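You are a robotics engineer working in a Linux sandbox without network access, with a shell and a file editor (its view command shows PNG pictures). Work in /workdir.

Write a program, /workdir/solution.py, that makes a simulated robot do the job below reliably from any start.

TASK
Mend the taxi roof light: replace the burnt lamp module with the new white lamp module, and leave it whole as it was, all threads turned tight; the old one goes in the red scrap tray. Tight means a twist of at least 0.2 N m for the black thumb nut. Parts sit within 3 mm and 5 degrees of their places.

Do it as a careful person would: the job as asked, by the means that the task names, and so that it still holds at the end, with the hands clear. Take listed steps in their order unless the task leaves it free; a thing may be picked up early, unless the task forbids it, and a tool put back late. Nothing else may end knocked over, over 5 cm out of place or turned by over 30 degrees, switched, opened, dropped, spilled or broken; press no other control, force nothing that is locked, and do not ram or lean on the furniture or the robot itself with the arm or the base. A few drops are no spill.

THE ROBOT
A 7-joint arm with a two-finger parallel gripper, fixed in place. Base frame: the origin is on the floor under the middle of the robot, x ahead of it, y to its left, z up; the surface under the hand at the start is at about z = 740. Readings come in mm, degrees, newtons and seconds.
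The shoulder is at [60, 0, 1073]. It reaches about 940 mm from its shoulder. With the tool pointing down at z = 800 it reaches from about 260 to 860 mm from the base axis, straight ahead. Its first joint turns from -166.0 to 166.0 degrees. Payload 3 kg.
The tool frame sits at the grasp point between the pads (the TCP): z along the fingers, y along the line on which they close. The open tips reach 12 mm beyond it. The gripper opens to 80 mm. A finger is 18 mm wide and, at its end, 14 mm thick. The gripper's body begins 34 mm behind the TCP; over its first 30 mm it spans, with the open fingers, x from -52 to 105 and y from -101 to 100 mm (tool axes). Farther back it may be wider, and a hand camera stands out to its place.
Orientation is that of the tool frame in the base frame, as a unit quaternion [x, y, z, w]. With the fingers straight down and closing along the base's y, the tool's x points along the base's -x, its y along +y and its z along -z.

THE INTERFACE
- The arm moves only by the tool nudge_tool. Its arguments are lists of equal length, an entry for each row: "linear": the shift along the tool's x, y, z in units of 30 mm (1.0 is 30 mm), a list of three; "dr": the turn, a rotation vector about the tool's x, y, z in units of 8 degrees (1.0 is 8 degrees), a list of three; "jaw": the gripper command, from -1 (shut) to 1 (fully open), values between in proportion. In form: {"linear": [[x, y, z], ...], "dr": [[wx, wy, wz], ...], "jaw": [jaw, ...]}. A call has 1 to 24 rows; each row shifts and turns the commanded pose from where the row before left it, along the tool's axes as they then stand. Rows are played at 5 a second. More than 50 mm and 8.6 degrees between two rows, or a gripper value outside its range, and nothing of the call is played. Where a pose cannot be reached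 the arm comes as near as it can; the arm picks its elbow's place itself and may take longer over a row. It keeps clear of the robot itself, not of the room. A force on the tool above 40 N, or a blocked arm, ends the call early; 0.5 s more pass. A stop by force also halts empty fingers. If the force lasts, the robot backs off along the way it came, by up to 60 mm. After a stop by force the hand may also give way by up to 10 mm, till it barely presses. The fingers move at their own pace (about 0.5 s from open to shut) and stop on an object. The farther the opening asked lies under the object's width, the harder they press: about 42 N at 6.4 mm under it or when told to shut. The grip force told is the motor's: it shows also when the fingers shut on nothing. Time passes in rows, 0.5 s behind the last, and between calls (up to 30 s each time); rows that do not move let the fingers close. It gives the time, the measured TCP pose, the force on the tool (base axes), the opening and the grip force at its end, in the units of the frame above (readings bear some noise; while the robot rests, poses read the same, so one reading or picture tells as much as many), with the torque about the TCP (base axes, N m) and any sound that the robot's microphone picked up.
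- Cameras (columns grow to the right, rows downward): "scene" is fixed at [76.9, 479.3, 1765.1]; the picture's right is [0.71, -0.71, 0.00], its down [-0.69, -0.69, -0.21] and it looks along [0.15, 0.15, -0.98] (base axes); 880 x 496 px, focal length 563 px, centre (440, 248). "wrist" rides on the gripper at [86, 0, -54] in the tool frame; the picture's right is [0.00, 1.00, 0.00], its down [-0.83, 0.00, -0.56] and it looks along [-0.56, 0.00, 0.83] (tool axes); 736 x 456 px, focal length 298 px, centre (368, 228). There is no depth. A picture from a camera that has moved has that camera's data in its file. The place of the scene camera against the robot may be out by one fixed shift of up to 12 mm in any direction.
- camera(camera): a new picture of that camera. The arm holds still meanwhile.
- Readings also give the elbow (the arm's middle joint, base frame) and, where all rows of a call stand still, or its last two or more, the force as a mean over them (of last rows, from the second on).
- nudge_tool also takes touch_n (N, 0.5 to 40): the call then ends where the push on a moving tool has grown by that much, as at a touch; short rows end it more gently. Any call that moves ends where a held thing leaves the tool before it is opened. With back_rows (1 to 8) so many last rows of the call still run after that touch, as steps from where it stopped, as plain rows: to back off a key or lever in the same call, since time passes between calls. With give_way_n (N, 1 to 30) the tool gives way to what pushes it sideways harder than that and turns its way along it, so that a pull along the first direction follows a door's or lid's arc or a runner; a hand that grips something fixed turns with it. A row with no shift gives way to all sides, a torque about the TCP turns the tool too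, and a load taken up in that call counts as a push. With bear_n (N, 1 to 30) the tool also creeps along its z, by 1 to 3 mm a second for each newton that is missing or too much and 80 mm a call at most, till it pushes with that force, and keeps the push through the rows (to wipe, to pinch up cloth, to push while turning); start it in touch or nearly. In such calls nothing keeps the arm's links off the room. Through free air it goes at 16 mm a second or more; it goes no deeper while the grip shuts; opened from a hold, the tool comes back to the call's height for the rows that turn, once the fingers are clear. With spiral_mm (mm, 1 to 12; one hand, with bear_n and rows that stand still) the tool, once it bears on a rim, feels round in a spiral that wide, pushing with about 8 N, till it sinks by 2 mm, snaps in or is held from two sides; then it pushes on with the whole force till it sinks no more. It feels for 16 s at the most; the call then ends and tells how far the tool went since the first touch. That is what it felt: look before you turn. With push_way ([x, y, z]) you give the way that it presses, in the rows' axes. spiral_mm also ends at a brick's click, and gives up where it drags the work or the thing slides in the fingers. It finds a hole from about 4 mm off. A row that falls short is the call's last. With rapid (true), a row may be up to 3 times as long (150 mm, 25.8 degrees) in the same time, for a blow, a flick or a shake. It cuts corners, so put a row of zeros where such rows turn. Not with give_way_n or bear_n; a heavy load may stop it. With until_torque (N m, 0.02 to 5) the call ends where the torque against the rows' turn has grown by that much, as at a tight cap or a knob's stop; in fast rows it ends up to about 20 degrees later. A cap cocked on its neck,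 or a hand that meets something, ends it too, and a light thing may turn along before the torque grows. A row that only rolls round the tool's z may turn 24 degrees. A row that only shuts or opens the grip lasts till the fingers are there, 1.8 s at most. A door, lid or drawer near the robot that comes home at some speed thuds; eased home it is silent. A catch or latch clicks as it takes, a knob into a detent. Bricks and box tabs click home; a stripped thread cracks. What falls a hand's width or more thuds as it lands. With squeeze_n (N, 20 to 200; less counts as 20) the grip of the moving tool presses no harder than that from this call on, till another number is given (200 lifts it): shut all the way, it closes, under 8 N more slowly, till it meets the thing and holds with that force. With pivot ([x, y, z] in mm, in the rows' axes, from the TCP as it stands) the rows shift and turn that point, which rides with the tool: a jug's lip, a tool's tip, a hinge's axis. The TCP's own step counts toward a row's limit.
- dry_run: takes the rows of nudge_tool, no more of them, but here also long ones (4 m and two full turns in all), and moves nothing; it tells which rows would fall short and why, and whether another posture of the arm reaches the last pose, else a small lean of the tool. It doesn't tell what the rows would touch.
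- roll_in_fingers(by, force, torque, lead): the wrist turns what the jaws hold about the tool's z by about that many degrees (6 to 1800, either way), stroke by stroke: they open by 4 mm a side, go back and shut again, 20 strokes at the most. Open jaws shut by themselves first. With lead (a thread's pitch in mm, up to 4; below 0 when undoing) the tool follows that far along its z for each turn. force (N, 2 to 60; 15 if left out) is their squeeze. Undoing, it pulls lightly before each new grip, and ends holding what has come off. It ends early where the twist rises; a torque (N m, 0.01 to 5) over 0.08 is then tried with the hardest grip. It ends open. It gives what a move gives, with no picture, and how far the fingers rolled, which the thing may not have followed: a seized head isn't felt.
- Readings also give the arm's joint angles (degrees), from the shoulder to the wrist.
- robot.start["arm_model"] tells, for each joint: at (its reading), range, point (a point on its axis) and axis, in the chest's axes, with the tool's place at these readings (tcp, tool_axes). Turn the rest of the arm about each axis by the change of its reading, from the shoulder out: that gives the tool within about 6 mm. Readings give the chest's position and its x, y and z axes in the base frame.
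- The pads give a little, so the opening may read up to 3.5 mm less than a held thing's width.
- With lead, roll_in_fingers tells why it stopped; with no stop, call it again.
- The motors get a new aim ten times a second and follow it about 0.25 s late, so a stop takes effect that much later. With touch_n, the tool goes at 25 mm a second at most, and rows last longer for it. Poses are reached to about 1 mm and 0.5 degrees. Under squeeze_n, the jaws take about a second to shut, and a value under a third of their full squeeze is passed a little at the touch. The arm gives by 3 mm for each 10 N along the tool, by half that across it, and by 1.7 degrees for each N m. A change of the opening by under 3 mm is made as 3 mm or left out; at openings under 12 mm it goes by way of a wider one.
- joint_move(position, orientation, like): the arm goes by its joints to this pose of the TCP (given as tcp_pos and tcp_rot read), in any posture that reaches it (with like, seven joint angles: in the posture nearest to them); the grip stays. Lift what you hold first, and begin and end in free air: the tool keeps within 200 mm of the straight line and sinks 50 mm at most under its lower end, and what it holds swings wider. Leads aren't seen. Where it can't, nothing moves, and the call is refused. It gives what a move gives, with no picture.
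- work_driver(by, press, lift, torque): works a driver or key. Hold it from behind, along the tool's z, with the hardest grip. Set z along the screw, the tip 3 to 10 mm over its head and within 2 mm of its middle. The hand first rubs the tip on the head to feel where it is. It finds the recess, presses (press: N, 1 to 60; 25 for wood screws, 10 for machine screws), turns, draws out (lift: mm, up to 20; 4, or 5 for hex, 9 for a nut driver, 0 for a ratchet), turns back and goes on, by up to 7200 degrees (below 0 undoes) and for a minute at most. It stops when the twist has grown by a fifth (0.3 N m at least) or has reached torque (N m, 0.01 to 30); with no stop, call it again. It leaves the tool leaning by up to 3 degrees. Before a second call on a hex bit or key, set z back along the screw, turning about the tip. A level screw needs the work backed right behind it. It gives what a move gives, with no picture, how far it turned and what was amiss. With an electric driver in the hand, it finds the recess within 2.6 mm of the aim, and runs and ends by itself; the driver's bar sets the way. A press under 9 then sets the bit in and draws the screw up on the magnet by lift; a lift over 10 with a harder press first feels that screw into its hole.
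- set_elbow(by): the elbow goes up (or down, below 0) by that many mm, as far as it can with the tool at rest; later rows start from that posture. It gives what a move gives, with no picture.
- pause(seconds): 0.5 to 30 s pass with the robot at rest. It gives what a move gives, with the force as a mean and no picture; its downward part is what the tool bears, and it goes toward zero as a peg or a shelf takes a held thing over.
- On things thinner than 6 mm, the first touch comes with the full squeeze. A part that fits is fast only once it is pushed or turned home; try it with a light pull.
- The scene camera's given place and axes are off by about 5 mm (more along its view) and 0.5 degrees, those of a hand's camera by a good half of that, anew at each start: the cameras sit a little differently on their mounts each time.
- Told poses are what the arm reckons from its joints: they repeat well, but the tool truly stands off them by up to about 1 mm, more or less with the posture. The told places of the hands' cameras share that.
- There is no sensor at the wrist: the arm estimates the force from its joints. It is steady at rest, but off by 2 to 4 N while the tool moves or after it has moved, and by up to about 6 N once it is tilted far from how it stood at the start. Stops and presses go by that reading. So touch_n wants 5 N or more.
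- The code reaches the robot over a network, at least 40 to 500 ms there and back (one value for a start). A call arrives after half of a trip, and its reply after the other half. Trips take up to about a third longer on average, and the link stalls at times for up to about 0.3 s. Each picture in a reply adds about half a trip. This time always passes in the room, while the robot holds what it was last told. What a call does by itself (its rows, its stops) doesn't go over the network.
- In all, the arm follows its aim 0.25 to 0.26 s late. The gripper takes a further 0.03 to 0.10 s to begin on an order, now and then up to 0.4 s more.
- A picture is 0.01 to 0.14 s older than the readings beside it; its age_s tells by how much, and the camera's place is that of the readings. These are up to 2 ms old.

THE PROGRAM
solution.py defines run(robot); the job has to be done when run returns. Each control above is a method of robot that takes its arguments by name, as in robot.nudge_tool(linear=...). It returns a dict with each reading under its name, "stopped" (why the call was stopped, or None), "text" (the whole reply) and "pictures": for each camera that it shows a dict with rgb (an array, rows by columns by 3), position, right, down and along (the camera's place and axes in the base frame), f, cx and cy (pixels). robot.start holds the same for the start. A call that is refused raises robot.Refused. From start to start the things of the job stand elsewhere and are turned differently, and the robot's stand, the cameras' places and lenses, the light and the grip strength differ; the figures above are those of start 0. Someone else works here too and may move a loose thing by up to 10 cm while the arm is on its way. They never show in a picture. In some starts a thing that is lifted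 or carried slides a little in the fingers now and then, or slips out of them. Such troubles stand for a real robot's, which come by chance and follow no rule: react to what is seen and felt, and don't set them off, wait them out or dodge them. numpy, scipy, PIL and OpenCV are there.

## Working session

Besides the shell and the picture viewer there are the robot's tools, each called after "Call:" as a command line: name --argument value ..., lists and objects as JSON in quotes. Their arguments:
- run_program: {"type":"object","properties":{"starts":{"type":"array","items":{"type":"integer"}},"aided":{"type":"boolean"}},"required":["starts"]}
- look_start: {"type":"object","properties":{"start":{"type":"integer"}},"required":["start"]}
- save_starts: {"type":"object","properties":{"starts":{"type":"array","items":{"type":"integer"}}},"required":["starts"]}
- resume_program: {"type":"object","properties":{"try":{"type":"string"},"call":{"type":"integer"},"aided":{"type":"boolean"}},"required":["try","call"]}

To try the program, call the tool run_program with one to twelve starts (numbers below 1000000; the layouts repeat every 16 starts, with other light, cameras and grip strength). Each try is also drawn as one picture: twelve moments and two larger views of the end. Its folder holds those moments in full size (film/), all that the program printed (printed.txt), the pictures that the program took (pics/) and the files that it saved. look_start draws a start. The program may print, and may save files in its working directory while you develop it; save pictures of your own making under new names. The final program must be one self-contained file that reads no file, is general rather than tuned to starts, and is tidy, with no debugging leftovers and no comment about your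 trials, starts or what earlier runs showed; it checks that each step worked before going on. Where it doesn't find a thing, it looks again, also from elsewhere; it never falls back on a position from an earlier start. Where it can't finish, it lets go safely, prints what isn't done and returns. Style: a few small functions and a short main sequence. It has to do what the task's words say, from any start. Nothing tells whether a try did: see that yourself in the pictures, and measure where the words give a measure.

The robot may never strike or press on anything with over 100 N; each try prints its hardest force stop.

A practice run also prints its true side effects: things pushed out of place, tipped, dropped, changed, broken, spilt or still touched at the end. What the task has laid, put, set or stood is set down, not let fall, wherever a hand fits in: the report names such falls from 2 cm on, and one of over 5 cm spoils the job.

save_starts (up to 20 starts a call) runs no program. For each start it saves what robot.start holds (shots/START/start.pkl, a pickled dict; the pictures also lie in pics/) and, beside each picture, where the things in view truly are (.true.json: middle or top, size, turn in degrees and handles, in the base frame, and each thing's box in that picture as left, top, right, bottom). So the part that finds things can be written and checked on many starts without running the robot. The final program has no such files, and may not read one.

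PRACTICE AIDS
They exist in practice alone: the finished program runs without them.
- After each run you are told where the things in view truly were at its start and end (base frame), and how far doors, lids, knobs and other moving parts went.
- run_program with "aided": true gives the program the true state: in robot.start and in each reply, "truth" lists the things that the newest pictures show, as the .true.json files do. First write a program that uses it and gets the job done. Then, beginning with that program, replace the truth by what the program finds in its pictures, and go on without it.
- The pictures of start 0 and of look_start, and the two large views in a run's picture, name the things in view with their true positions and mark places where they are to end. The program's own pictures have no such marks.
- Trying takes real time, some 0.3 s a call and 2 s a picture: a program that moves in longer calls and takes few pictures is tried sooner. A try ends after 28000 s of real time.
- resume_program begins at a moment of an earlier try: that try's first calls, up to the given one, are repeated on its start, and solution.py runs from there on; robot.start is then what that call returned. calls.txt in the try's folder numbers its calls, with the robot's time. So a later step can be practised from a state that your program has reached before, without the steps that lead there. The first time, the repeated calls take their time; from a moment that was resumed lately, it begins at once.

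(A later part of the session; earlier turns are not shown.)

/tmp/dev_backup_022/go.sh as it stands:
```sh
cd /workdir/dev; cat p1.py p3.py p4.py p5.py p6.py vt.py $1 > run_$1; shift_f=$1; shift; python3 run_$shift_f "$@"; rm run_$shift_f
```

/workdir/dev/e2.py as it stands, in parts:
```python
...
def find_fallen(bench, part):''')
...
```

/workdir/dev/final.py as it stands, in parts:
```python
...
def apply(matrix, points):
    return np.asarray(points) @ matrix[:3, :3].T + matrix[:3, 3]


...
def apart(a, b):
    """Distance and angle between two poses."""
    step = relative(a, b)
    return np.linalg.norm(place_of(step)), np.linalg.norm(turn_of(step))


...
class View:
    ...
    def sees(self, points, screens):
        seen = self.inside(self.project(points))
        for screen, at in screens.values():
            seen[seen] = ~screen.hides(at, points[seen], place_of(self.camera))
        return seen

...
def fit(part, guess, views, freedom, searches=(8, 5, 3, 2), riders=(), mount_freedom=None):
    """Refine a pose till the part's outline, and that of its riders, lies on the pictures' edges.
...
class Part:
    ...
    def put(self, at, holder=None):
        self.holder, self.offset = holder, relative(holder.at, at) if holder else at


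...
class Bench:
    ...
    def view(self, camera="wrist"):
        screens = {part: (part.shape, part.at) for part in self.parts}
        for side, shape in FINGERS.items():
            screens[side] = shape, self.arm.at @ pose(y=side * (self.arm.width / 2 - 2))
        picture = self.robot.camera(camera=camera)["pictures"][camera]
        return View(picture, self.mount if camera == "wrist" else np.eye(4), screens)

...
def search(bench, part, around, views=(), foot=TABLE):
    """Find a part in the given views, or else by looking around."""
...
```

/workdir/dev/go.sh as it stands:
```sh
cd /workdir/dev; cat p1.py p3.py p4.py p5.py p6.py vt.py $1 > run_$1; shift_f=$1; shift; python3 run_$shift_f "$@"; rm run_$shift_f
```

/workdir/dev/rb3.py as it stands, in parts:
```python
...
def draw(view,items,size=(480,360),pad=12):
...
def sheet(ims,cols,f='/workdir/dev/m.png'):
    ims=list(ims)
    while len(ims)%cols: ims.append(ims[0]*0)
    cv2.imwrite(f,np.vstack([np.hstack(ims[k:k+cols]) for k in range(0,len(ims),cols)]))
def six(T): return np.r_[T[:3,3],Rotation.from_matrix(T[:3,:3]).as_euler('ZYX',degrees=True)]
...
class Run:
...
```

View /workdir/dev/m.png

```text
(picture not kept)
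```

```bash
cd /workdir; for s in 34 35 36 39 40 42 44 45 46; do echo "=== $s"; grep -E "DROP|after drop|FALLEN|!!|passed its limit|stand_up|left the" runs/023_start$s/log.txt | sed -e 's/(the readings are.*one.}//' -e 's/; the commanded pose.*}//' -e 's/array//' -e 's/DROP \([a-z ]*\)\[[^]]*\]/DROP \1/' -e 's/  */ /g' | grep -v -E "^ [0-9]+ [0-9.]+ stand_up" | cut -c1-150 | head -36; done
```

```text
=== 34
 185 473.4 DROP hood rel [ 12.52 -82.9 95.7 0.09]
 186 477.4 after drop w 0.0 [0.2, -0.3, 1.2]
 186 477.4 !! park Trouble('the hood slipped out of the fingers') w 0.0
 203 527.7 FALLEN hood [183. 616. 775.] tilt 0 truth (([-0., 1., -0.]), 0)
 240 623.1 FALLEN hood [226. 540. 775.] tilt 0 truth (([ 0., -0., -0.]), 0)
 263 670.4 DROP hood rel [ 0.08 0.03 94.9 -0.23]
 264 674.7 * nudge_tool {'stopped': 'stopped in row 17: the force on the tool passed its limit at 40 N [167.3, 688.5, 836.4] F [1.7, -1.6, 1.5] w 0.0
 264 674.7 after drop w 0.0 [1.7, -1.6, 1.5]
 264 674.7 !! insert Trouble('the hood slipped out of the fingers') w 0.0
 281 726.5 FALLEN hood [167. 688. 789.] tilt 0 truth (([-0., 0., -0.]), 0)
 319 824.0 FALLEN hood [210. 555. 775.] tilt 0 truth (([-0., -0., 0.]), 0)
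 373 918.4 DROP hood rel [ 14.92 -64.35 95.61 -0.29]
 374 921.5 after drop w 0.0 [0.2, -0.8, 1.5]
 374 921.5 !! park Trouble('the hood slipped out of the fingers') w 0.0
 391 975.8 FALLEN hood [192. 622. 775.] tilt 0 truth (([-0., 0., -0.]), 0)
 428 1073.3 FALLEN hood [225. 556. 775.] tilt 0 truth (([ 0., 0., -0.]), 0)
 451 1124.2 DROP hood rel [ 6.44 -25.45 94.36 0.76]
 452 1128.4 after drop w 42.5 [0.5, -1.2, 0.6]
 452 1128.4 !! insert Trouble('the hood slid down in the fingers') w 42.5
 562 1287.2 DROP burnt module rel [ 21.93 -16.32 98.35 -8.97]
 563 1289.7 after drop w 0.0 [0.0, -0.7, 1.2]
 563 1289.7 !! scrap_burnt Trouble('the burnt module slipped out of the fingers') w 0.0
 581 1330.2 !! find_fallen Trouble('the fallen burnt module is nowhere to be seen') w 79.8
 581 1330.2 FALLEN burnt module [185. 635. 748.] tilt 88 truth (([-1., 0., -1.]), 180)
 600 1379.6 FALLEN burnt module [184. 635. 749.] tilt 100 truth (([-0., -0., -2.]), 180)
 638 1466.8 !! find_fallen Trouble('the fallen burnt module is nowhere to be seen') w 80.0
 638 1466.8 FALLEN burnt module [134. 681. 763.] tilt 4 truth None
 657 1515.6 !! find_fallen Trouble('the fallen burnt module is nowhere to be seen') w 80.0
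 657 1515.6 FALLEN burnt module [132. 681. 761.] tilt 14 truth None
 676 1565.0 !! find_fallen Trouble('the fallen burnt module is nowhere to be seen') w 80.0
 676 1565.0 FALLEN burnt module [132. 682. 761.] tilt 17 truth None
 695 1612.6 !! find_fallen Trouble('the fallen burnt module is nowhere to be seen') w 80.0
 695 1612.6 FALLEN burnt module [207. 696. 760.] tilt 154 truth None
 714 1660.1 !! find_fallen Trouble('the fallen burnt module is nowhere to be seen') w 80.0
 714 1660.1 FALLEN burnt module [130. 683. 760.] tilt 92 truth None
 733 1708.2 !! find_fallen Trouble('the fallen burnt module is nowhere to be seen') w 80.0
=== 35
 202 488.0 DROP hood rel [-24.81 -78.89 95.69 15.02]
 203 491.2 after drop w 0.0 [-0.4, 1.3, 0.7]
 203 491.2 !! park Trouble('the hood slipped out of the fingers') w 0.0
 220 541.1 FALLEN hood [143. 587. 764.] tilt 98 truth (([ 0., 0., -0.]), 98)
 262 664.2 FALLEN hood [677. 128. 764.] tilt 98 truth (([-0., 1., -0.]), 98)
 304 779.2 FALLEN hood [480. 403. 775.] tilt 0 truth (([ 1., 1., -0.]), 0)
 327 827.2 DROP hood rel [30.83 25.81 98.59 -8.94]
 329 833.6 after drop w 0.0 [0.3, -0.7, 0.9]
 329 833.6 !! insert Trouble('the hood slipped out of the fingers') w 0.0
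 346 885.8 FALLEN hood [302. 575. 797.] tilt 21 truth (([-0., -0., -1.]), 21)
 360 953.8 * nudge_tool {'stopped': 'stopped in row 8: the held thing left the tool [382.4, 496.3, 848.5] F [-2.4, 0.4, 1.8] w 0.0
 360 953.8 !! park Trouble('the hood slipped out of the fingers') w 0.0
 377 1007.5 FALLEN hood [333. 539. 783.] tilt 87 truth (([-0., 0., -0.]), 87)
 417 1132.3 FALLEN hood [482. 403. 775.] tilt 0 truth (([-1., 1., -0.]), 0)
 473 1235.5 DROP hood rel [ -7.98 -25.95 96.24 4.91]
 474 1237.9 after drop w 0.0 [-0.5, -0.7, -1.4]
 474 1237.9 !! park Trouble('the hood slipped out of the fingers') w 0.0
 491 1289.1 FALLEN hood [183. 592. 764.] tilt 98 truth (([-0., 0., -0.]), 98)
 531 1408.8 FALLEN hood [482. 418. 775.] tilt 0 truth (([-0., 0., 0.]), 0)
 554 1455.5 DROP hood rel [ 50.54 47.26 98.03 -13.13]
 555 1460.4 after drop w 0.0 [0.4, -2.6, -1.9]
 555 1460.4 !! insert Trouble('the hood slipped out of the fingers') w 0.0
 572 1513.4 FALLEN hood [327. 550. 779.] tilt 72 truth (([ 0., 0., -1.]), 72)
 583 1549.8 * nudge_tool {'stopped': 'stopped in row 1: the force on the tool passed its limit at 43 N [334.6, 552.2, 806.9] F [-0.6, -1.5, -1.1] w 71
 584 1551.4 !! lift Trouble('the hood slipped out of the fingers') w 0.0
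 601 1603.7 FALLEN hood [325. 551. 779.] tilt 71 truth (([-0., 0., -1.]), 72)
 612 1644.9 !! shut Trouble('the jaws did not get hold of the hood') w 58.1
 613 1646.5 * nudge_tool {'stopped': 'stopped in row 1: the force on the tool passed its limit at 81 N [333.1, 556.2, 818.8] F [0.0, -1.6, -2.6] w 42.
 629 1698.2 FALLEN hood [319. 555. 780.] tilt 69 truth (([0., 0., 0.]), 69)
 641 1741.5 * nudge_tool {'stopped': 'stopped in row 3: the force on the tool passed its limit at 59 N [327.3, 556.5, 811.9] F [1.1, -1.6, -0.4] w 64.
 643 1744.1 !! lift Trouble('the hood could not be lifted') w 80.0
 660 1795.9 FALLEN hood [343. 565. 772.] tilt 88 truth (([-0., -0., 0.]), 88)
 700 1914.3 FALLEN hood [483. 416. 775.] tilt 0 truth (([ 0., 0., -0.]), 0)
 798 2058.9 DROP burnt module rel [ 8.76 26.04 64.4 4.66]
 799 2061.3 after drop w 0.0 [-1.5, -0.7, -0.7]
 799 2061.3 !! scrap_burnt Trouble('the burnt module slipped out of the fingers') w 0.0
=== 36
 208 478.4 DROP hood rel [ -0.47 -27.09 95.95 -0.16]
 209 480.7 after drop w 0.0 [1.7, 1.1, 1.0]
 209 480.7 !! park Trouble('the hood slipped out of the fingers') w 0.0
 226 531.6 FALLEN hood [189. 563. 770.] tilt 110 truth (([0., 1., 0.]), 111)
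 266 642.0 FALLEN hood [387. 372. 775.] tilt 0 truth (([0., 1., 0.]), 0)
 290 684.9 DROP hood rel [12.6 -5.64 95.01 0.33]
 292 692.0 after drop w 42.2 [0.1, 0.4, 1.2]
 292 692.0 !! insert Trouble('the hood slid down in the fingers') w 42.2
 358 779.8 DROP hood rel [ -0.32 -41.38 96.03 0.16]
 359 782.3 after drop w 0.0 [0.9, 1.3, 1.4]
 359 782.3 !! park Trouble('the hood slipped out of the fingers') w 0.0
 376 834.5 FALLEN hood [211. 589. 776.] tilt 97 truth (([0., 1., 0.]), 98)
 414 949.9 FALLEN hood [347. 337. 764.] tilt 98 truth (([1., 1., 0.]), 98)
 454 1053.0 FALLEN hood [390. 376. 775.] tilt 0 truth (([1., 1., 0.]), 0)
 468 1090.6 !! pick Trouble('the hood is no longer where it was') w 66.0
 496 1127.2 DROP hood rel [ 68.14 -45.95 95.86 -1.68]
 497 1131.9 after drop w 0.0 [1.8, 0.5, 1.1]
 497 1131.9 !! insert Trouble('the hood slipped out of the fingers') w 0.0
 514 1185.4 FALLEN hood [274. 577. 774.] tilt 82 truth (([ 0., 1., -0.]), 82)
 554 1292.0 FALLEN hood [208. 523. 775.] tilt 0 truth (([ 1., 1., -0.]), 0)
 692 1478.2 DROP new module rel [-41.69 -80.17 100. -90.52]
 693 1483.2 after drop w 0.0 [0.8, 0.3, 0.5]
 693 1483.2 !! park Trouble('the new module slipped out of the fingers') w 0.0
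 711 1517.3 FALLEN new module [179. 627. 748.] tilt 1 truth (([ 1., 1., -1.]), 0)
 751 1587.6 FALLEN new module [-15. 689. 748.] tilt 2 truth (([-0., 1., -1.]), 0)
1009 1963.5 DROP thumb nut rel [197.94 -40.23 42.3 -11.88]
1010 1966.7 after drop w 0.0 [0.9, 2.0, 1.1]
1010 1966.7 !! lift Trouble('the thumb nut slipped out of the fingers') w 0.0
1028 2002.6 FALLEN thumb nut [379. 495. 749.] tilt 1 truth (([ 1., 1., -1.]), 0)
1028 2002.6 stand_up thumb nut
1066 2065.5 FALLEN thumb nut [374. 480. 749.] tilt 0 truth (([ 1., 1., -1.]), 0)
=== 39
 201 471.9 DROP hood rel [ 19.58 -18.07 96.18 1.35]
 202 474.5 after drop w 0.0 [0.2, 0.0, 0.6]
 202 474.5 !! park Trouble('the hood slipped out of the fingers') w 0.0
 219 526.3 FALLEN hood [195. 584. 773.] tilt 97 truth (([-0., 0., -1.]), 98)
 258 637.4 FALLEN hood [376. 392. 775.] tilt 0 truth (([-0., 0., -0.]), 0)
 280 682.6 DROP hood rel [25.92 -9.67 95.19 -0.41]
 282 689.4 after drop w 40.3 [-0.6, 0.2, 0.1]
 282 689.4 !! insert Trouble('the hood slid down in the fingers') w 40.3
 351 785.6 DROP hood rel [ 9. -9.77 95.11 0.71]
 352 788.3 * nudge_tool {'stopped': 'stopped in row 8: the held thing left the tool [247.6, 566.0, 848.7] F [1.8, 1.1, 3.8] w 0.0
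 352 788.3 after drop w 0.0 [1.8, 1.1, 3.8]
 352 788.3 !! park Trouble('the hood slipped out of the fingers') w 0.0
 369 839.7 FALLEN hood [252. 656. 789.] tilt 0 truth (([ 0., -0., 0.]), 0)
 407 943.4 FALLEN hood [255. 466. 775.] tilt 0 truth (([-0., 0., -0.]), 0)
 430 989.4 DROP hood rel [ 27.66 -29.34 95.11 2.02]
 431 993.6 after drop w 51.5 [-7.4, -17.6, 24.5]
 432 994.5 * nudge_tool {'stopped': 'stopped in row 1: the force on the tool passed its limit at 47 N (the readings are from after the stop) [246.1, 6
 432 994.5 !! insert Trouble('the arm was stopped on its way') w 43.9
 433 996.1 !! let_go Trouble('the hood slid down in the fingers') w 41.8
 586 1191.1 DROP new module rel [-25.08 -32.81 59.96 15.27]
 587 1195.1 after drop w 0.0 [-0.2, 0.8, 0.3]
 587 1195.1 !! insert Trouble('the new module slipped out of the fingers') w 0.0
 605 1232.0 FALLEN new module [170. 600. 751.] tilt 169 truth (([-1., 0., -2.]), 90)
 643 1300.9 FALLEN new module [104. 635. 748.] tilt 1 truth (([-0., 0., -1.]), 0)
=== 40
 206 506.4 DROP hood rel [ 94.38 -25.25 95.31 12.81]
 207 510.0 after drop w 0.0 [-0.1, 1.1, 1.5]
 207 510.0 !! park Trouble('the hood slipped out of the fingers') w 0.0
 224 562.9 FALLEN hood [257. 455. 764.] tilt 98 truth (([-0., -1., 0.]), 98)
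 240 618.8 !! park Trouble('the arm was stopped on its way') w 69.8
 265 680.7 FALLEN hood [483. 356. 773.] tilt 98 truth (([ 0., -0., 0.]), 98)
 304 783.5 FALLEN hood [467. 315. 775.] tilt 0 truth (([-1., -1., -0.]), 0)
 328 833.2 DROP hood rel [ 54.2 12.6 97.6 -21.97]
 330 840.3 after drop w 0.0 [1.5, -6.3, 19.1]
 330 840.3 !! insert Trouble('the hood slipped out of the fingers') w 0.0
 347 893.3 FALLEN hood [335. 567. 796.] tilt 19 truth (([-0., 0., -0.]), 19)
 385 1006.6 FALLEN hood [316. 375. 774.] tilt 0 truth (([ 0., -0., 1.]), 0)
 439 1108.0 DROP hood rel [ 77.08 -19.41 96.6 10.57]
 440 1111.3 after drop w 0.0 [-1.5, -0.7, -1.1]
 440 1111.3 !! park Trouble('the hood slipped out of the fingers') w 0.0
 457 1167.6 FALLEN hood [240. 497. 764.] tilt 98 truth (([ 0., -1., 0.]), 98)
 496 1292.5 FALLEN hood [458. 388. 774.] tilt 94 truth (([-0., -1., 1.]), 94)
 535 1399.5 FALLEN hood [435. 328. 775.] tilt 0 truth (([-1., -0., -0.]), 0)
 559 1450.4 DROP hood rel [ 40.32 6.73 97.9 -16.82]
 561 1458.0 after drop w 41.0 [-2.1, -1.1, 3.0]
 561 1458.0 !! insert Trouble('the hood slid down in the fingers') w 41.0
=== 42
 205 461.4 DROP hood rel [ 9.91 -9.72 96.42 0.26]
 206 463.6 after drop w 0.0 [0.8, 1.3, -0.3]
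 206 463.6 !! park Trouble('the hood slipped out of the fingers') w 0.0
 223 514.1 FALLEN hood [219. 671. 788.] tilt 0 truth (([ 2., -1., 1.]), 0)
 261 611.2 FALLEN hood [225. 480. 775.] tilt 0 truth (([ 1., -1., 0.]), 0)
 284 657.5 DROP hood rel [ 46.67 -50.1 95.23 -0.06]
 285 661.3 after drop w 0.0 [-0.2, -0.5, -0.7]
 285 661.3 !! insert Trouble('the hood slipped out of the fingers') w 0.0
 302 710.2 FALLEN hood [214. 583. 781.] tilt 15 truth (([ 1., 0., -0.]), 15)
 339 801.9 FALLEN hood [224. 480. 774.] tilt 0 truth (([1., 0., 1.]), 0)
 393 889.9 DROP hood rel [ 56.11 -59.27 96.14 0. ]
 394 893.1 after drop w 0.0 [-0.4, 0.9, -0.3]
 394 893.1 !! park Trouble('the hood slipped out of the fingers') w 0.0
 411 945.6 FALLEN hood [182. 564. 763.] tilt 98 truth (([1., 1., 1.]), 98)
 451 1058.7 FALLEN hood [320. 375. 764.] tilt 98 truth (([1., 0., 0.]), 98)
 491 1163.5 FALLEN hood [360. 407. 774.] tilt 0 truth (([1., 0., 1.]), 0)
 514 1210.5 DROP hood rel [26.12 -9.55 94.7 0.09]
 516 1217.3 after drop w 40.9 [-0.2, 0.9, -1.2]
 516 1217.3 !! insert Trouble('the hood slid down in the fingers') w 40.9
 673 1410.0 DROP new module rel [-45.63 -47.6 60.2 -29.42]
 674 1413.4 after drop w 0.0 [-0.1, 1.2, -0.5]
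 674 1413.4 !! insert Trouble('the new module slipped out of the fingers') w 0.0
 692 1450.0 FALLEN new module [141. 664. 748.] tilt 0 truth (([ 1., 0., -1.]), 0)
 698 1467.6 !! stand_up Trouble('the fingers met something on their way down') w 61.9
 716 1502.3 FALLEN new module [141. 663. 747.] tilt 1 truth (([ 1., 1., -0.]), 0)
 721 1514.3 !! stand_up Trouble('the fingers met something on their way down') w 61.9
 739 1552.0 FALLEN new module [141. 663. 747.] tilt 0 truth (([ 1., 1., -0.]), 0)
 745 1568.7 * nudge_tool {'stopped': 'stopped in row 7: the force on the tool passed its limit at 40 N [140.6, 663.1, 766.1] F [0.6, 0.3, -0.4] w 61.9
 745 1568.7 !! stand_up Trouble('the fingers met something on their way down') w 61.9
 763 1602.4 FALLEN new module [141. 664. 748.] tilt 1 truth (([ 1., 0., -1.]), 0)
 769 1619.9 !! stand_up Trouble('the fingers met something on their way down') w 61.9
 787 1653.3 FALLEN new module [141. 664. 747.] tilt 1 truth (([1., 0., 0.]), 0)
 793 1671.1 !! stand_up Trouble('the fingers met something on their way down') w 61.9
 811 1704.7 FALLEN new module [141. 663. 747.] tilt 0 truth (([ 1., 1., -0.]), 0)
 817 1722.6 !! stand_up Trouble('the fingers met something on their way down') w 61.6
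 835 1757.3 FALLEN new module [141. 663. 747.] tilt 1 truth (([ 1., 1., -0.]), 0)
=== 44
 187 511.8 DROP hood rel [ 15.29 -38.29 98.88 -5.91]
 188 514.8 after drop w 0.0 [-2.0, 0.5, 1.0]
 188 514.8 !! park Trouble('the hood slipped out of the fingers') w 0.0
 205 571.6 FALLEN hood [194. 574. 764.] tilt 98 truth (([-0., -1., 0.]), 98)
 246 701.7 FALLEN hood [571. 554. 775.] tilt 0 truth (([-1., -0., -0.]), 0)
 270 760.4 DROP hood rel [ 0.07 0.42 181.6 -0.11]
 272 769.4 after drop w 0.0 [-0.6, -0.9, 1.1]
 272 769.4 !! insert Trouble('the hood slipped out of the fingers') w 0.0
 288 823.1 FALLEN hood [232. 668. 807.] tilt 0 truth (([-1., 0., 0.]), 0)
 325 935.8 FALLEN hood [226. 480. 775.] tilt 0 truth (([-1., 0., -0.]), 0)
 377 1045.1 DROP hood rel [ 31.73 -76.82 99.34 -12.01]
 378 1048.7 after drop w 0.0 [-2.6, 0.4, -0.7]
 378 1048.7 !! park Trouble('the hood slipped out of the fingers') w 0.0
 395 1107.9 FALLEN hood [199. 547. 764.] tilt 98 truth (([-1., -1., 0.]), 98)
 436 1244.4 FALLEN hood [570. 611. 764.] tilt 98 truth (([-1., 0., 0.]), 98)
 436 1244.4 !! stand_up Trouble("it is out of the arm's reach") w 79.6
 453 1327.1 FALLEN hood [570. 611. 764.] tilt 98 truth (([-1., 0., 0.]), 98)
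 453 1327.1 !! stand_up Trouble("it is out of the arm's reach") w 79.6
 470 1408.5 FALLEN hood [570. 611. 764.] tilt 98 truth (([-1., 0., 0.]), 98)
 470 1408.5 !! stand_up Trouble("it is out of the arm's reach") w 79.6
 487 1487.9 FALLEN hood [570. 611. 764.] tilt 98 truth (([-1., 0., -0.]), 98)
 487 1487.9 !! stand_up Trouble("it is out of the arm's reach") w 79.6
 504 1566.4 FALLEN hood [570. 611. 764.] tilt 98 truth (([-1., 0., 0.]), 98)
 504 1566.4 !! stand_up Trouble("it is out of the arm's reach") w 79.6
 521 1646.9 FALLEN hood [570. 611. 764.] tilt 98 truth (([-1., 0., 0.]), 98)
 521 1646.9 !! stand_up Trouble("it is out of the arm's reach") w 79.6
 539 1727.5 FALLEN hood [570. 611. 764.] tilt 98 truth (([-1., 0., 0.]), 98)
 539 1727.5 !! stand_up Trouble("it is out of the arm's reach") w 79.6
=== 45
 206 482.8 DROP hood rel [ 27.71 -93.22 98.74 -5.98]
 207 486.2 after drop w 0.0 [0.3, -0.2, 0.2]
 207 486.2 !! park Trouble('the hood slipped out of the fingers') w 0.0
 224 536.5 FALLEN hood [312. 596. 775.] tilt 0 truth (([ 0., -1., -0.]), 0)
 262 629.5 FALLEN hood [330. 495. 775.] tilt 0 truth (([-0., -0., -0.]), 0)
 285 673.1 DROP hood rel [-0.5 -0.45 98.1 -0.13]
 286 677.9 after drop w 41.9 [-0.9, 0.1, 0.0]
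 286 677.9 !! insert Trouble('the hood slid down in the fingers') w 41.9
 354 766.5 DROP hood rel [ 19.1 -66.98 99.79 -4.27]
 355 769.7 after drop w 0.0 [0.6, -0.6, 1.4]
 355 769.7 !! park Trouble('the hood slipped out of the fingers') w 0.0
 373 818.8 FALLEN hood [312. 593. 775.] tilt 0 truth (([-1., -0., -0.]), 0)
 407 908.4 FALLEN hood [345. 511. 775.] tilt 0 truth (([ 0., -1., -0.]), 0)
 430 954.3 DROP hood rel [ 13.81 -37.06 98.28 -1.52]
 431 958.7 after drop w 0.0 [0.0, -1.5, 0.6]
 431 958.7 !! insert Trouble('the hood slipped out of the fingers') w 0.0
 448 1012.6 FALLEN hood [304. 564. 764.] tilt 98 truth (([-1., -0., 0.]), 98)
 488 1119.8 FALLEN hood [331. 497. 775.] tilt 0 truth (([-0., -1., 0.]), 0)
 630 1314.6 DROP new module rel [-125.43 153.38 42.6 103.43]
 631 1317.8 after drop w 0.0 [1.4, -2.2, 0.7]
 631 1317.8 !! lift Trouble('the new module slipped out of the fingers') w 0.0
 650 1360.6 FALLEN new module [181. 841. 747.] tilt 0 truth (([-0., -1., -0.]), 0)
 688 1428.1 FALLEN new module [ 16. 750. 748.] tilt 1 truth (([-1., -0., -1.]), 0)
 956 1819.5 DROP thumb nut rel [ 217.69 -159.7 81.12 -70.85]
 957 1822.5 after drop w 0.0 [-1.1, -1.2, -0.8]
 957 1822.5 !! insert Trouble('the thumb nut slipped out of the fingers') w 0.0
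 975 1860.7 FALLEN thumb nut [540. 577. 766.] tilt 64 truth (([-16., -98., -13.]), 90)
 980 1876.5 !! stand_up Trouble('the thumb nut is no longer where it was') w 42.8
 998 1911.4 FALLEN thumb nut [524. 479. 754.] tilt 90 truth (([-0., -0., -1.]), 90)
1003 1924.3 !! stand_up Trouble('the fingers met something on their way down') w 42.8
1022 1965.1 FALLEN thumb nut [524. 479. 754.] tilt 90 truth (([-0., -0., -1.]), 90)
1022 1965.1 stand_up thumb nut
1027 1977.3 !! stand_up Trouble('the fingers met something on their way down') w 42.6
1046 2017.7 FALLEN thumb nut [524. 479. 753.] tilt 90 truth (([-0., -0., 0.]), 90)
1046 2017.7 stand_up thumb nut
1050 2027.4 !! stand_up Trouble('the thumb nut is no longer where it was') w 42.6
=== 46
 206 488.6 DROP hood rel [ 5.24 -26.14 99.11 -2.48]
 207 491.0 after drop w 0.0 [-0.2, 1.2, -0.7]
 207 491.0 !! park Trouble('the hood slipped out of the fingers') w 0.0
 224 542.9 FALLEN hood [291. 590. 764.] tilt 98 truth (([-1., -0., 0.]), 98)
 265 655.1 FALLEN hood [478. 359. 775.] tilt 0 truth (([-0., 0., -0.]), 0)
 289 699.8 DROP hood rel [ 39.27 -55.88 97.64 -7.57]
 291 706.4 * nudge_tool {'stopped': 'stopped in row 3: the force on the tool passed its limit at 40 N [310.2, 662.4, 838.7] F [-0.5, -3.0, -1.4] w 60.
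 291 706.4 after drop w 60.2 [-0.5, -3.0, -1.4]
 291 706.4 !! insert Trouble('the arm was stopped on its way') w 60.2
 292 707.5 * nudge_tool {'stopped': 'stopped in row 4: the held thing left the tool [310.3, 662.6, 855.2] F [1.7, -2.2, -1.8] w 0.0
 292 707.5 !! let_go Trouble('the hood slipped out of the fingers') w 0.0
 309 757.9 FALLEN hood [338. 652. 800.] tilt 38 truth (([-0., 0., -1.]), 38)
 309 757.9 !! stand_up Trouble("it is out of the arm's reach") w 79.9
 326 833.2 FALLEN hood [338. 652. 800.] tilt 38 truth (([-0., 0., -1.]), 38)
 326 833.2 !! stand_up Trouble("it is out of the arm's reach") w 79.9
 343 912.1 FALLEN hood [338. 652. 800.] tilt 38 truth (([-0., 0., -1.]), 38)
 343 912.1 !! stand_up Trouble("it is out of the arm's reach") w 79.9
 360 991.8 FALLEN hood [338. 652. 800.] tilt 38 truth (([-0., 0., -1.]), 38)
 360 991.8 !! stand_up Trouble("it is out of the arm's reach") w 79.9
 377 1072.8 FALLEN hood [338. 652. 800.] tilt 38 truth (([-0., 0., -1.]), 38)
 377 1072.8 !! stand_up Trouble("it is out of the arm's reach") w 79.9
 394 1152.9 FALLEN hood [338. 652. 800.] tilt 38 truth (([-0., 0., -1.]), 38)
 394 1152.9 !! stand_up Trouble("it is out of the arm's reach") w 79.9
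```

```bash
cd /workdir; cat > dev/g2.py <<'E'
import glob,re,sys
for f in sorted(glob.glob(f'/workdir/runs/{sys.argv[1]}_*/log.txt')):
    L=open(f).read().split('\n')
    for i,l in enumerate(L):
        m=re.search(r'park hood \[(.*)\]',l)
        if m and abs(float(m[1].split()[-1]))>5:
            out=[f.split('/')[3][-7:],l.split()[0],'roll',m[1].split()[-1]]
            for k in range(i-4,min(i+30,len(L))):
                s=L[k]
                for key in ('= shut','= lift','= lower'):
                    if key in s: out.append(key[2:]+' '+(s.split()[4] if 'lower' in key else '')+' '+re.search(r'F .* w [\d.]+',s)[0].replace(', ',' '))
                if '= free_spot' in s: out.append(re.sub(' +',' ',re.search(r'\[.*?\]',s)[0]).replace(' 740.','').replace(' 0. 0. ',''))
                if 'heard' in s or '!!' in s or 'reach' in s: out.append(re.search(r"(\{.{0,70}|!!.{0,60})",s)[0][:90])
                if 'FALLEN' in s and k>i: out.append('->'+re.search(r'\[.*?tilt \d+',s)[0]); break
            print(*out)
E
python3 dev/g2.py 023; sed -n '/^ 224 /,/^ 249 /p' runs/023_start40/log.txt | cut -c1-260 | tail -22
```

```text
start35 232 roll 42. shut  F [-0.8 -0.1 0.3] w 69.8 lift  F [-2.2 0.0 -3.1] w 69.8 [660. 90. 155.5] lower 0.16 F [-0.4 -2.3 6.6] w 69.0 ->[677. 128. 764.] tilt 98
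start35 275 roll 42. shut  F [0.9 0.0 -1.4] w 69.8 lift  F [-0.6 -1.5 -4.7] w 69.8 [ 480. 405. -148.04] lower -1.99 F [0.6 -3.8 3.8] w 69.8 ->[480. 403. 775.] tilt 0
start35 389 roll 42. shut  F [1.3 0.4 -0.5] w 69.8 lift  F [-0.8 0.3 -3.9] w 69.8 [ 480. 405. -131.03] lower -1.46 F [0.1 -4.2 -0.3] w 69.8 ->[482. 403. 775.] tilt 0
start35 503 roll 42. shut  F [-1.1 0.4 -1.4] w 69.8 lift  F [-1.4 -1.0 -3.4] w 69.8 [ 480. 420. -137.16] lower -0.21 F [0.4 -6.4 7.1] w 69.4 ->[482. 418. 775.] tilt 0
start35 672 roll 42. shut  F [-0.2 0.0 -1.5] w 69.8 lift  F [-0.1 -0.9 -4.2] w 68.6 [ 480. 420. -140.98] lower 0.94 F [0.0 -4.5 9.7] w 68.6 ->[483. 416. 775.] tilt 0
start36 238 roll 42. shut  F [1.6 1.3 1.2] w 69.6 lift  F [1.9 -0.1 -0.3] w 69.6 [390. 375. -41.06] lower -1.69 F [-1.0 1.8 -0.2] w 69.6 ->[387. 372. 775.] tilt 0
start36 385 roll 42. shut  F [1.0 0.3 3.1] w 69.6 lift  F [0.9 1.4 -0.9] w 69.6 [390. 375. -48.63] lower -0.93 F [-0.9 1.9 3.7] w 69.6 ->[347. 337. 764.] tilt 98
start36 426 roll 42. shut  F [0.7 1.3 0.4] w 69.4 lift  F [2.0 -0.5 -2.2] w 69.4 [390. 375. -47.72] lower -1.05 F [-1.3 0.5 2.8] w 69.4 ->[390. 376. 775.] tilt 0
start36 526 roll -42. shut  F [1.8 0.5 1.5] w 69.6 lift  F [1.3 0.9 -0.5] w 69.6 [210. 525. -43. 0. 0.] lower -0.70 F [2.3 0.0 4.5] w 69.6 ->[208. 523. 775.] tilt 0
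start39 231 roll 42. shut  F [0.7 0.2 0.3] w 69.1 lift  F [0.8 0.1 -0.9] w 69.1 [375. 390. -48.98] lower -0.23 F [1.4 1.3 2.2] w 69.1 ->[376. 392. 775.] tilt 0
start40 236 roll 42. shut  F [-0.2 0.4 -0.1] w 69.8 lift  F [-1.7 0.1 -3.1] w 69.8 [420. 330. 157.81] {'out of reach, approached as far as the arm can': 'row 1 (row 1: joint !! park Trouble('the arm was stopped on its way') w 69.8 [450. 300. 148.78] lower 5.06 F [-0.2 0.6 1.8] w 69.8 ->[483. 356. 773.] tilt 98
start40 241 roll 89.54 [420. 330. 157.81] {'out of reach, approached as far as the arm can': 'row 1 (row 1: joint !! park Trouble('the arm was stopped on its way') w 69.8 [450. 300. 148.78] lower 5.06 F [-0.2 0.6 1.8] w 69.8 ->[483. 356. 773.] tilt 98
start40 278 roll 42. shut  F [1.2 -2.2 1.4] w 69.5 lift  F [-0.7 1.0 -1.2] w 69.5 [465. 315. 158.45] lower -0.95 F [-2.7 0.9 1.4] w 69.5 ->[467. 315. 775.] tilt 0
start40 468 roll 42. shut  F [-1.3 -0.3 -0.4] w 69.8 lift  F [-0.7 -0.6 -3.1] w 69.8 [435. 330. 160.94] {'out of reach, approached as far as the arm can': 'row 1 (row 1: joint lower 4.54 F [-2.7 0.4 -3.2] w 69.8 ->[458. 388. 774.] tilt 94
start40 509 roll 42. shut  F [-0.6 -0.4 -1.0] w 69.8 lift  F [-0.5 -0.2 -1.4] w 69.8 [435. 330. 160.19] lower -1.33 F [-2.5 1.8 3.6] w 69.8 ->[435. 328. 775.] tilt 0
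start42 423 roll 42. shut  F [-0.1 -1.3 1.0] w 69.6 lift  F [-0.4 -0.7 -3.0] w 69.6 [360. 420. -41.9] lower -1.65 F [0.5 1.9 -1.8] w 69.6 ->[320. 375. 764.] tilt 98
start42 463 roll 42. shut  F [-0.3 -0.4 -1.1] w 70.0 lift  F [1.3 0.1 -2.9] w 70.0 [360. 405. -42.06] lower -1.17 F [0.3 1.7 0.2] w 70.0 ->[360. 407. 774.] tilt 0
start44 217 roll 42. shut  F [-1.5 -1.3 0.0] w 69.4 lift  F [-1.5 0.4 -3.2] w 69.4 [570. 555. 179.97] lower -1.29 F [-2.1 0.1 2.6] w 69.4 ->[571. 554. 775.] tilt 0
start44 407 roll 42. shut  F [-1.0 -1.0 1.0] w 69.7 lift  F [-1.5 -1.5 -1.6] w 69.7 [ 570. 555. -178.07] lower -1.29 F [-2.7 2.5 6.4] w 69.4 ->[570. 611. 764.] tilt 98
start45 460 roll 42. shut  F [-0.4 0.0 1.3] w 69.8 lift  F [-1.5 -1.4 -2.3] w 69.8 [330. 495. -46.14] lower -1.46 F [-1.4 -0.1 -1.9] w 69.8 ->[331. 497. 775.] tilt 0
start46 236 roll 42. shut  F [1.8 -2.0 -0.1] w 69.9 lift  F [-0.8 -2.9 -3.0] w 69.9 [480. 360. -45.91] lower -0.02 F [3.2 -4.1 6.1] w 69.1 ->[478. 359. 775.] tilt 0
1113 2341.2     shut thumb nut 26.50
1114 2342.3      = shut  [347.9, 468.0, 781.3] F [0.3, -0.3, 0.5] w 25.9 36.0 cpu0
1125 2352.6       twist 0.3 0.43 0.44 0.21 0.19 0.07 0.04 0.01 0.14 0.49 | 25.9 26.3 26.6 27.0 27.0 27.0 26.6 26.3 25.9 25.9 |
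1125 2352.6     = firm_stroke True [347.1, 468.1, 781.1] F [-1.6, 0.4, 0.5] w 34.2 0.0 cpu0
1125 2352.6    = tighten True [347.1, 468.1, 781.1] F [-1.6, 0.4, 0.5] w 34.2 0.0 cpu0
1126 2354.3   measure light's base
1131 2360.6     fit light's base 0.98 d [-0.16 -0.02  0.    0.06  0.    0.  ] v [1129, 1131] truth-est [-0.1 -0.8  9. ] 0.3 tilt 0
1131 2360.6    fit light's base 1.00 d [-0.03 -0.11  0.   -0.    0.    0.  ] v [1131] truth-est [ 0.  -0.8  9. ] 0.3 tilt 0
1131 2360.6    fit thumb nut 0.93 d [-0.    0.    0.27 -0.27  0.    0.  ] v [1131] truth-est [-0.1 -0.3 -1. ] -17.5 tilt 0
1132 2360.6  STATE [('burnt ', [166.0, 221.0, 11.0], 0)]
1132 2360.6  return_light
1132 2360.6   measure light's base
1136 2366.6     fit light's base 0.99 d [ 0.12  0.47  0.   -0.02  0.    0.  ] v [1134, 1136] truth-est [-0.5 -0.8  9. ] 0.3 tilt 0
1136 2366.6   slide_light [342.32 631.77 740.   -83.43   0.     0.  ]
1140 2370.9    confirm light's base
1140 2370.9     fit light's base 1.00 d [-0.4  -0.14 -0.03  0.18  0.    0.  ] v [1140] truth-est [-0.2 -1.2  9. ] 0.1 tilt 0
1146 2378.1    shut hood 46
1147 2379.7     = shut  [312.1, 602.1, 805.2] F [0.5, 1.0, 0.2] w 46.1 36.1 cpu0
1152 2388.0   measure light's base
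1158 2394.0     fit light's base 0.99 d [-0.08  0.39  0.   -0.09  0.    0.  ] v [1155, 1158] truth-est [-0.3 -0.5  9. ] 0.2 tilt 0
1158 2394.0  withdraw
1162 2397.7  cpu 428.271223586
```

```bash
cd /workdir/dev; cat > b5.py <<'E'
R=Run(int(sys.argv[1]),int(sys.argv[2])); F=[f for f in R.F if f[1].startswith('fallen')]; ims=[]
for i in map(int,sys.argv[3:]):
    n,name,g,ks=F[i]; b=R.b; vs=[R.view(k) for k in ks]
    part=R.part(name[7:]) if 'nut' not in name else min(b.nuts,key=lambda n:apart(n.at,g)[0])
    part.put(g); it=iter(vs); b.view_from=lambda t:next(it); b.arm.jaws=lambda o:0
    class T:
        def gaps_at(s,p): return [np.ones(len(p))]
    b.table=T()
    try: find_fallen(b,part)
    except Trouble as e: print(e)
    print(name,apply(part.at,part.shape.middle),six(part.at)[3:],'share',fit(part,part.at,vs[3:],(1,1,1,1,1,1))[1],'unseen',[np.mean(~v.sees(apply(part.at,part.shape.corners),v.screens)).round(2) for v in vs])
    ims+=[draw(v,[(part,part.at)]) for v in vs]
sheet(ims,3)
E
sh go.sh b5.py 23 32 0
```

```text
the fallen hood is nowhere to be seen
fallen hood [272.77 591.98 781.66] [-84.07   0.2  -15.78] share 0.5571484125257878 unseen [np.float64(0.19), np.float64(0.38), np.float64(0.0), np.float64(0.0), np.float64(0.5), np.float64(0.12)]
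```

View /workdir/dev/m.png

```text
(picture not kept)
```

```bash
cd /workdir; cat dev/x4.py dev/mkres.py; grep -h "out of reach" runs/023_*/log.txt | cut -c1-260; sed -n '/^ 581 /,/^ 620 /p' runs/023_start34/log.txt | head -24 | cut -c1-200; grep -A9 "FALLEN new" runs/023_start42/log.txt | head -9 | sed 's/stopped in.*got//' | cut -c1-200; grep -A9 "^ 998.*FALLEN" runs/023_start45/log.txt | sed 's/stopped in.*got//' | cut -c1-200
```

```text
def _run(robot):
    b=_state(robot); h=b.hood; rng=np.random.default_rng(1)
    for i in range(6):
        lose(b,h)
        ok=attempt(b,lambda b: b.astray and recover(b)); print('round',i,ok)
        if not ok: return
        # push it over again
        side=(-1,1)[i%2]
        if i%3==2:
            pass
        pick(b,h); t=free_spot(b,h,[],HOOD.resting(pose(roll=44*side)))@HOOD.resting(pose(roll=44*side))
        b.travel(shifted(tool_for(h,t),z=12)); b.arm.jaws(80); b.arm.move(drawn_back(b.arm.at,1.2),3); h.put(t); b.arm.rise(50)
        if i%3==1:
            lose(b,h); find_fallen(b,h); _p=globals()['park']
            def pk(bench,part,rest): 
                sd=np.sign(rest[2,1]); _p(bench,part,HOOD.resting(pose(roll=140*sd)))
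            globals()['park']=pk
            try: stand_up(b,h)
            except Trouble as e: print('flip',e); let_go(b)
            globals()['park']=_p
# usage: run start call -> res.py with the bench's state
r,s,c=map(int,sys.argv[1:4]); R=Run(r,s); k=min(k for k in R.V if k>=c and R.V[k]['kind']=='wrist'); v=R.view(k); b=R.b
M=relative(v.told,v.camera)
st={n:(p.at.tolist() if p.offset is not None else None) for n,p in dict(base=b.base,hood=b.hood,n0=b.nuts[0],n1=b.nuts[1],new=b.new,old=b.old,tray=b.tray).items()}
open('res.py','w').write(f'''
def _state(robot):
    b=Bench(robot); b.mount=np.array({M.tolist()}); st={st!r}
    for n,p in dict(base=b.base,hood=b.hood,n0=b.nuts[0],n1=b.nuts[1],new=b.new,old=b.old,tray=b.tray).items():
        if st[n]: p.put(np.array(st[n]))
    b.arm.jaws(80); b.arm.rise(100,30); b.home=b.base.at
    sc=b.view('scene'); mid=sc.at_height(sc.centre,TABLE)
    views=[v for t in (20,-25) for v in b.overview(azimuth(mid)+t)]+b.overview_of(place_of(b.base.at))
    b.table=Table(views[::2],views[1:4:2],b.parts); return b
''')
 240  618.8       * nudge_tool {'out of reach, approached as far as the arm can': 'row 1 (row 1: joint 6 at its end (1 is at the shoulder); short by 13.0 mm and 2.0 degrees)'} [426.1, 343.0, 845.0] F [-0.7, 0.4, -4.1] w 69.8
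 476 1233.3        * nudge_tool {'out of reach, approached as far as the arm can': 'row 1 (row 1: joint 6 at its end (1 is at the shoulder); short by 3.0 mm and 0.0 degrees)'} [438.8, 342.1, 806.9] F [-2.7, 0.4, -3.2] w 69.8
 581 1330.2    !! find_fallen Trouble('the fallen burnt module is nowhere to be seen') w 79.8
 581 1330.2    FALLEN burnt module [185. 635. 748.] tilt 88 truth (array([-1.,  0., -1.]), 180)
 581 1330.2  let_go
 583 1339.6  recover
 583 1339.6   find_fallen burnt module
 600 1379.6    FALLEN burnt module [184. 635. 749.] tilt 100 truth (array([-0., -0., -2.]), 180)
 600 1379.6   stand_up burnt module
 604 1393.2    confirm burnt module
 604 1393.2     fit burnt module 0.46 d [-0.07 -2.34 -0.99  0.11  0.    0.  ] v [604] truth-est [ 0.1 -1.6 -0. ] 0.4 tilt 180
 610 1400.6    shut burnt module 45.50
 611 1402.2     = shut  [184.1, 636.3, 756.6] F [1.3, -0.8, 0.0] w 45.0 43.7 cpu0
 611 1402.2    lift burnt module
 612 1404.0     = lift  [184.4, 636.6, 781.5] F [1.5, -0.5, 0.8] w 45.0 43.9 cpu0
 612 1404.0    park burnt module [ 0.   -4.3   9.38  0.    0.   68.  ]
 612 1404.0     free_spot burnt module  [ 0.   -4.3   9.38  0.    0.   68.  ]
 612 1404.0      = free_spot [285.   390.   740.    11.58   0.     0.  ] [184.4, 636.6, 781.5] F [1.5, -0.5, 0.8] w 45.0 43.9 cpu9
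 615 1421.4     lower burnt module [285.86 385.79 749.38  11.58   0.    68.  ]
 620 1427.1      = lower 0.26 [286.5, 383.9, 758.2] F [2.3, -3.5, 8.3] w 45.0 43.8 cpu0
 692 1450.0    FALLEN new module [141. 664. 748.] tilt 0 truth (array([ 1.,  0., -1.]), 0)
 692 1450.0   stand_up new module
 697 1465.2    confirm new module
 697 1465.2     fit new module 1.00 d [-0.08  0.25  0.12  0.01  0.    0.  ] v [697] truth-est [ 1.5  0.5 -0.7] -0.6 tilt 0
 698 1467.6      * nudge_tool {'stopped': ""} [140.7, 664.0, 765.9] F [1.9, 0.7, 0.9] w 61.9
 698 1467.6    !! stand_up Trouble('the fingers met something on their way down') w 61.9
 698 1467.6  let_go
 700 1470.2  recover
 700 1470.2   find_fallen new module
 998 1911.4    FALLEN thumb nut [524. 479. 754.] tilt 90 truth (array([-0., -0., -1.]), 90)
 998 1911.4   stand_up thumb nut
1002 1922.5    confirm thumb nut
1002 1922.5     fit thumb nut 0.79 d [ 0.23 -0.3  -0.51  0.57  0.    0.  ] v [1002] truth-est [ 0.3 -0.6 -0.8] 0.2 tilt 90
1003 1924.3      * nudge_tool {'stopped': ""} [533.1, 481.1, 787.6] F [0.3, -0.5, 1.5] w 42.8
1003 1924.3    !! stand_up Trouble('the fingers met something on their way down') w 42.8
1003 1924.3  let_go
1005 1926.9  recover
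1005 1926.9   find_fallen thumb nut
1022 1965.1    FALLEN thumb nut [524. 479. 754.] tilt 90 truth (array([-0., -0., -1.]), 90)
```

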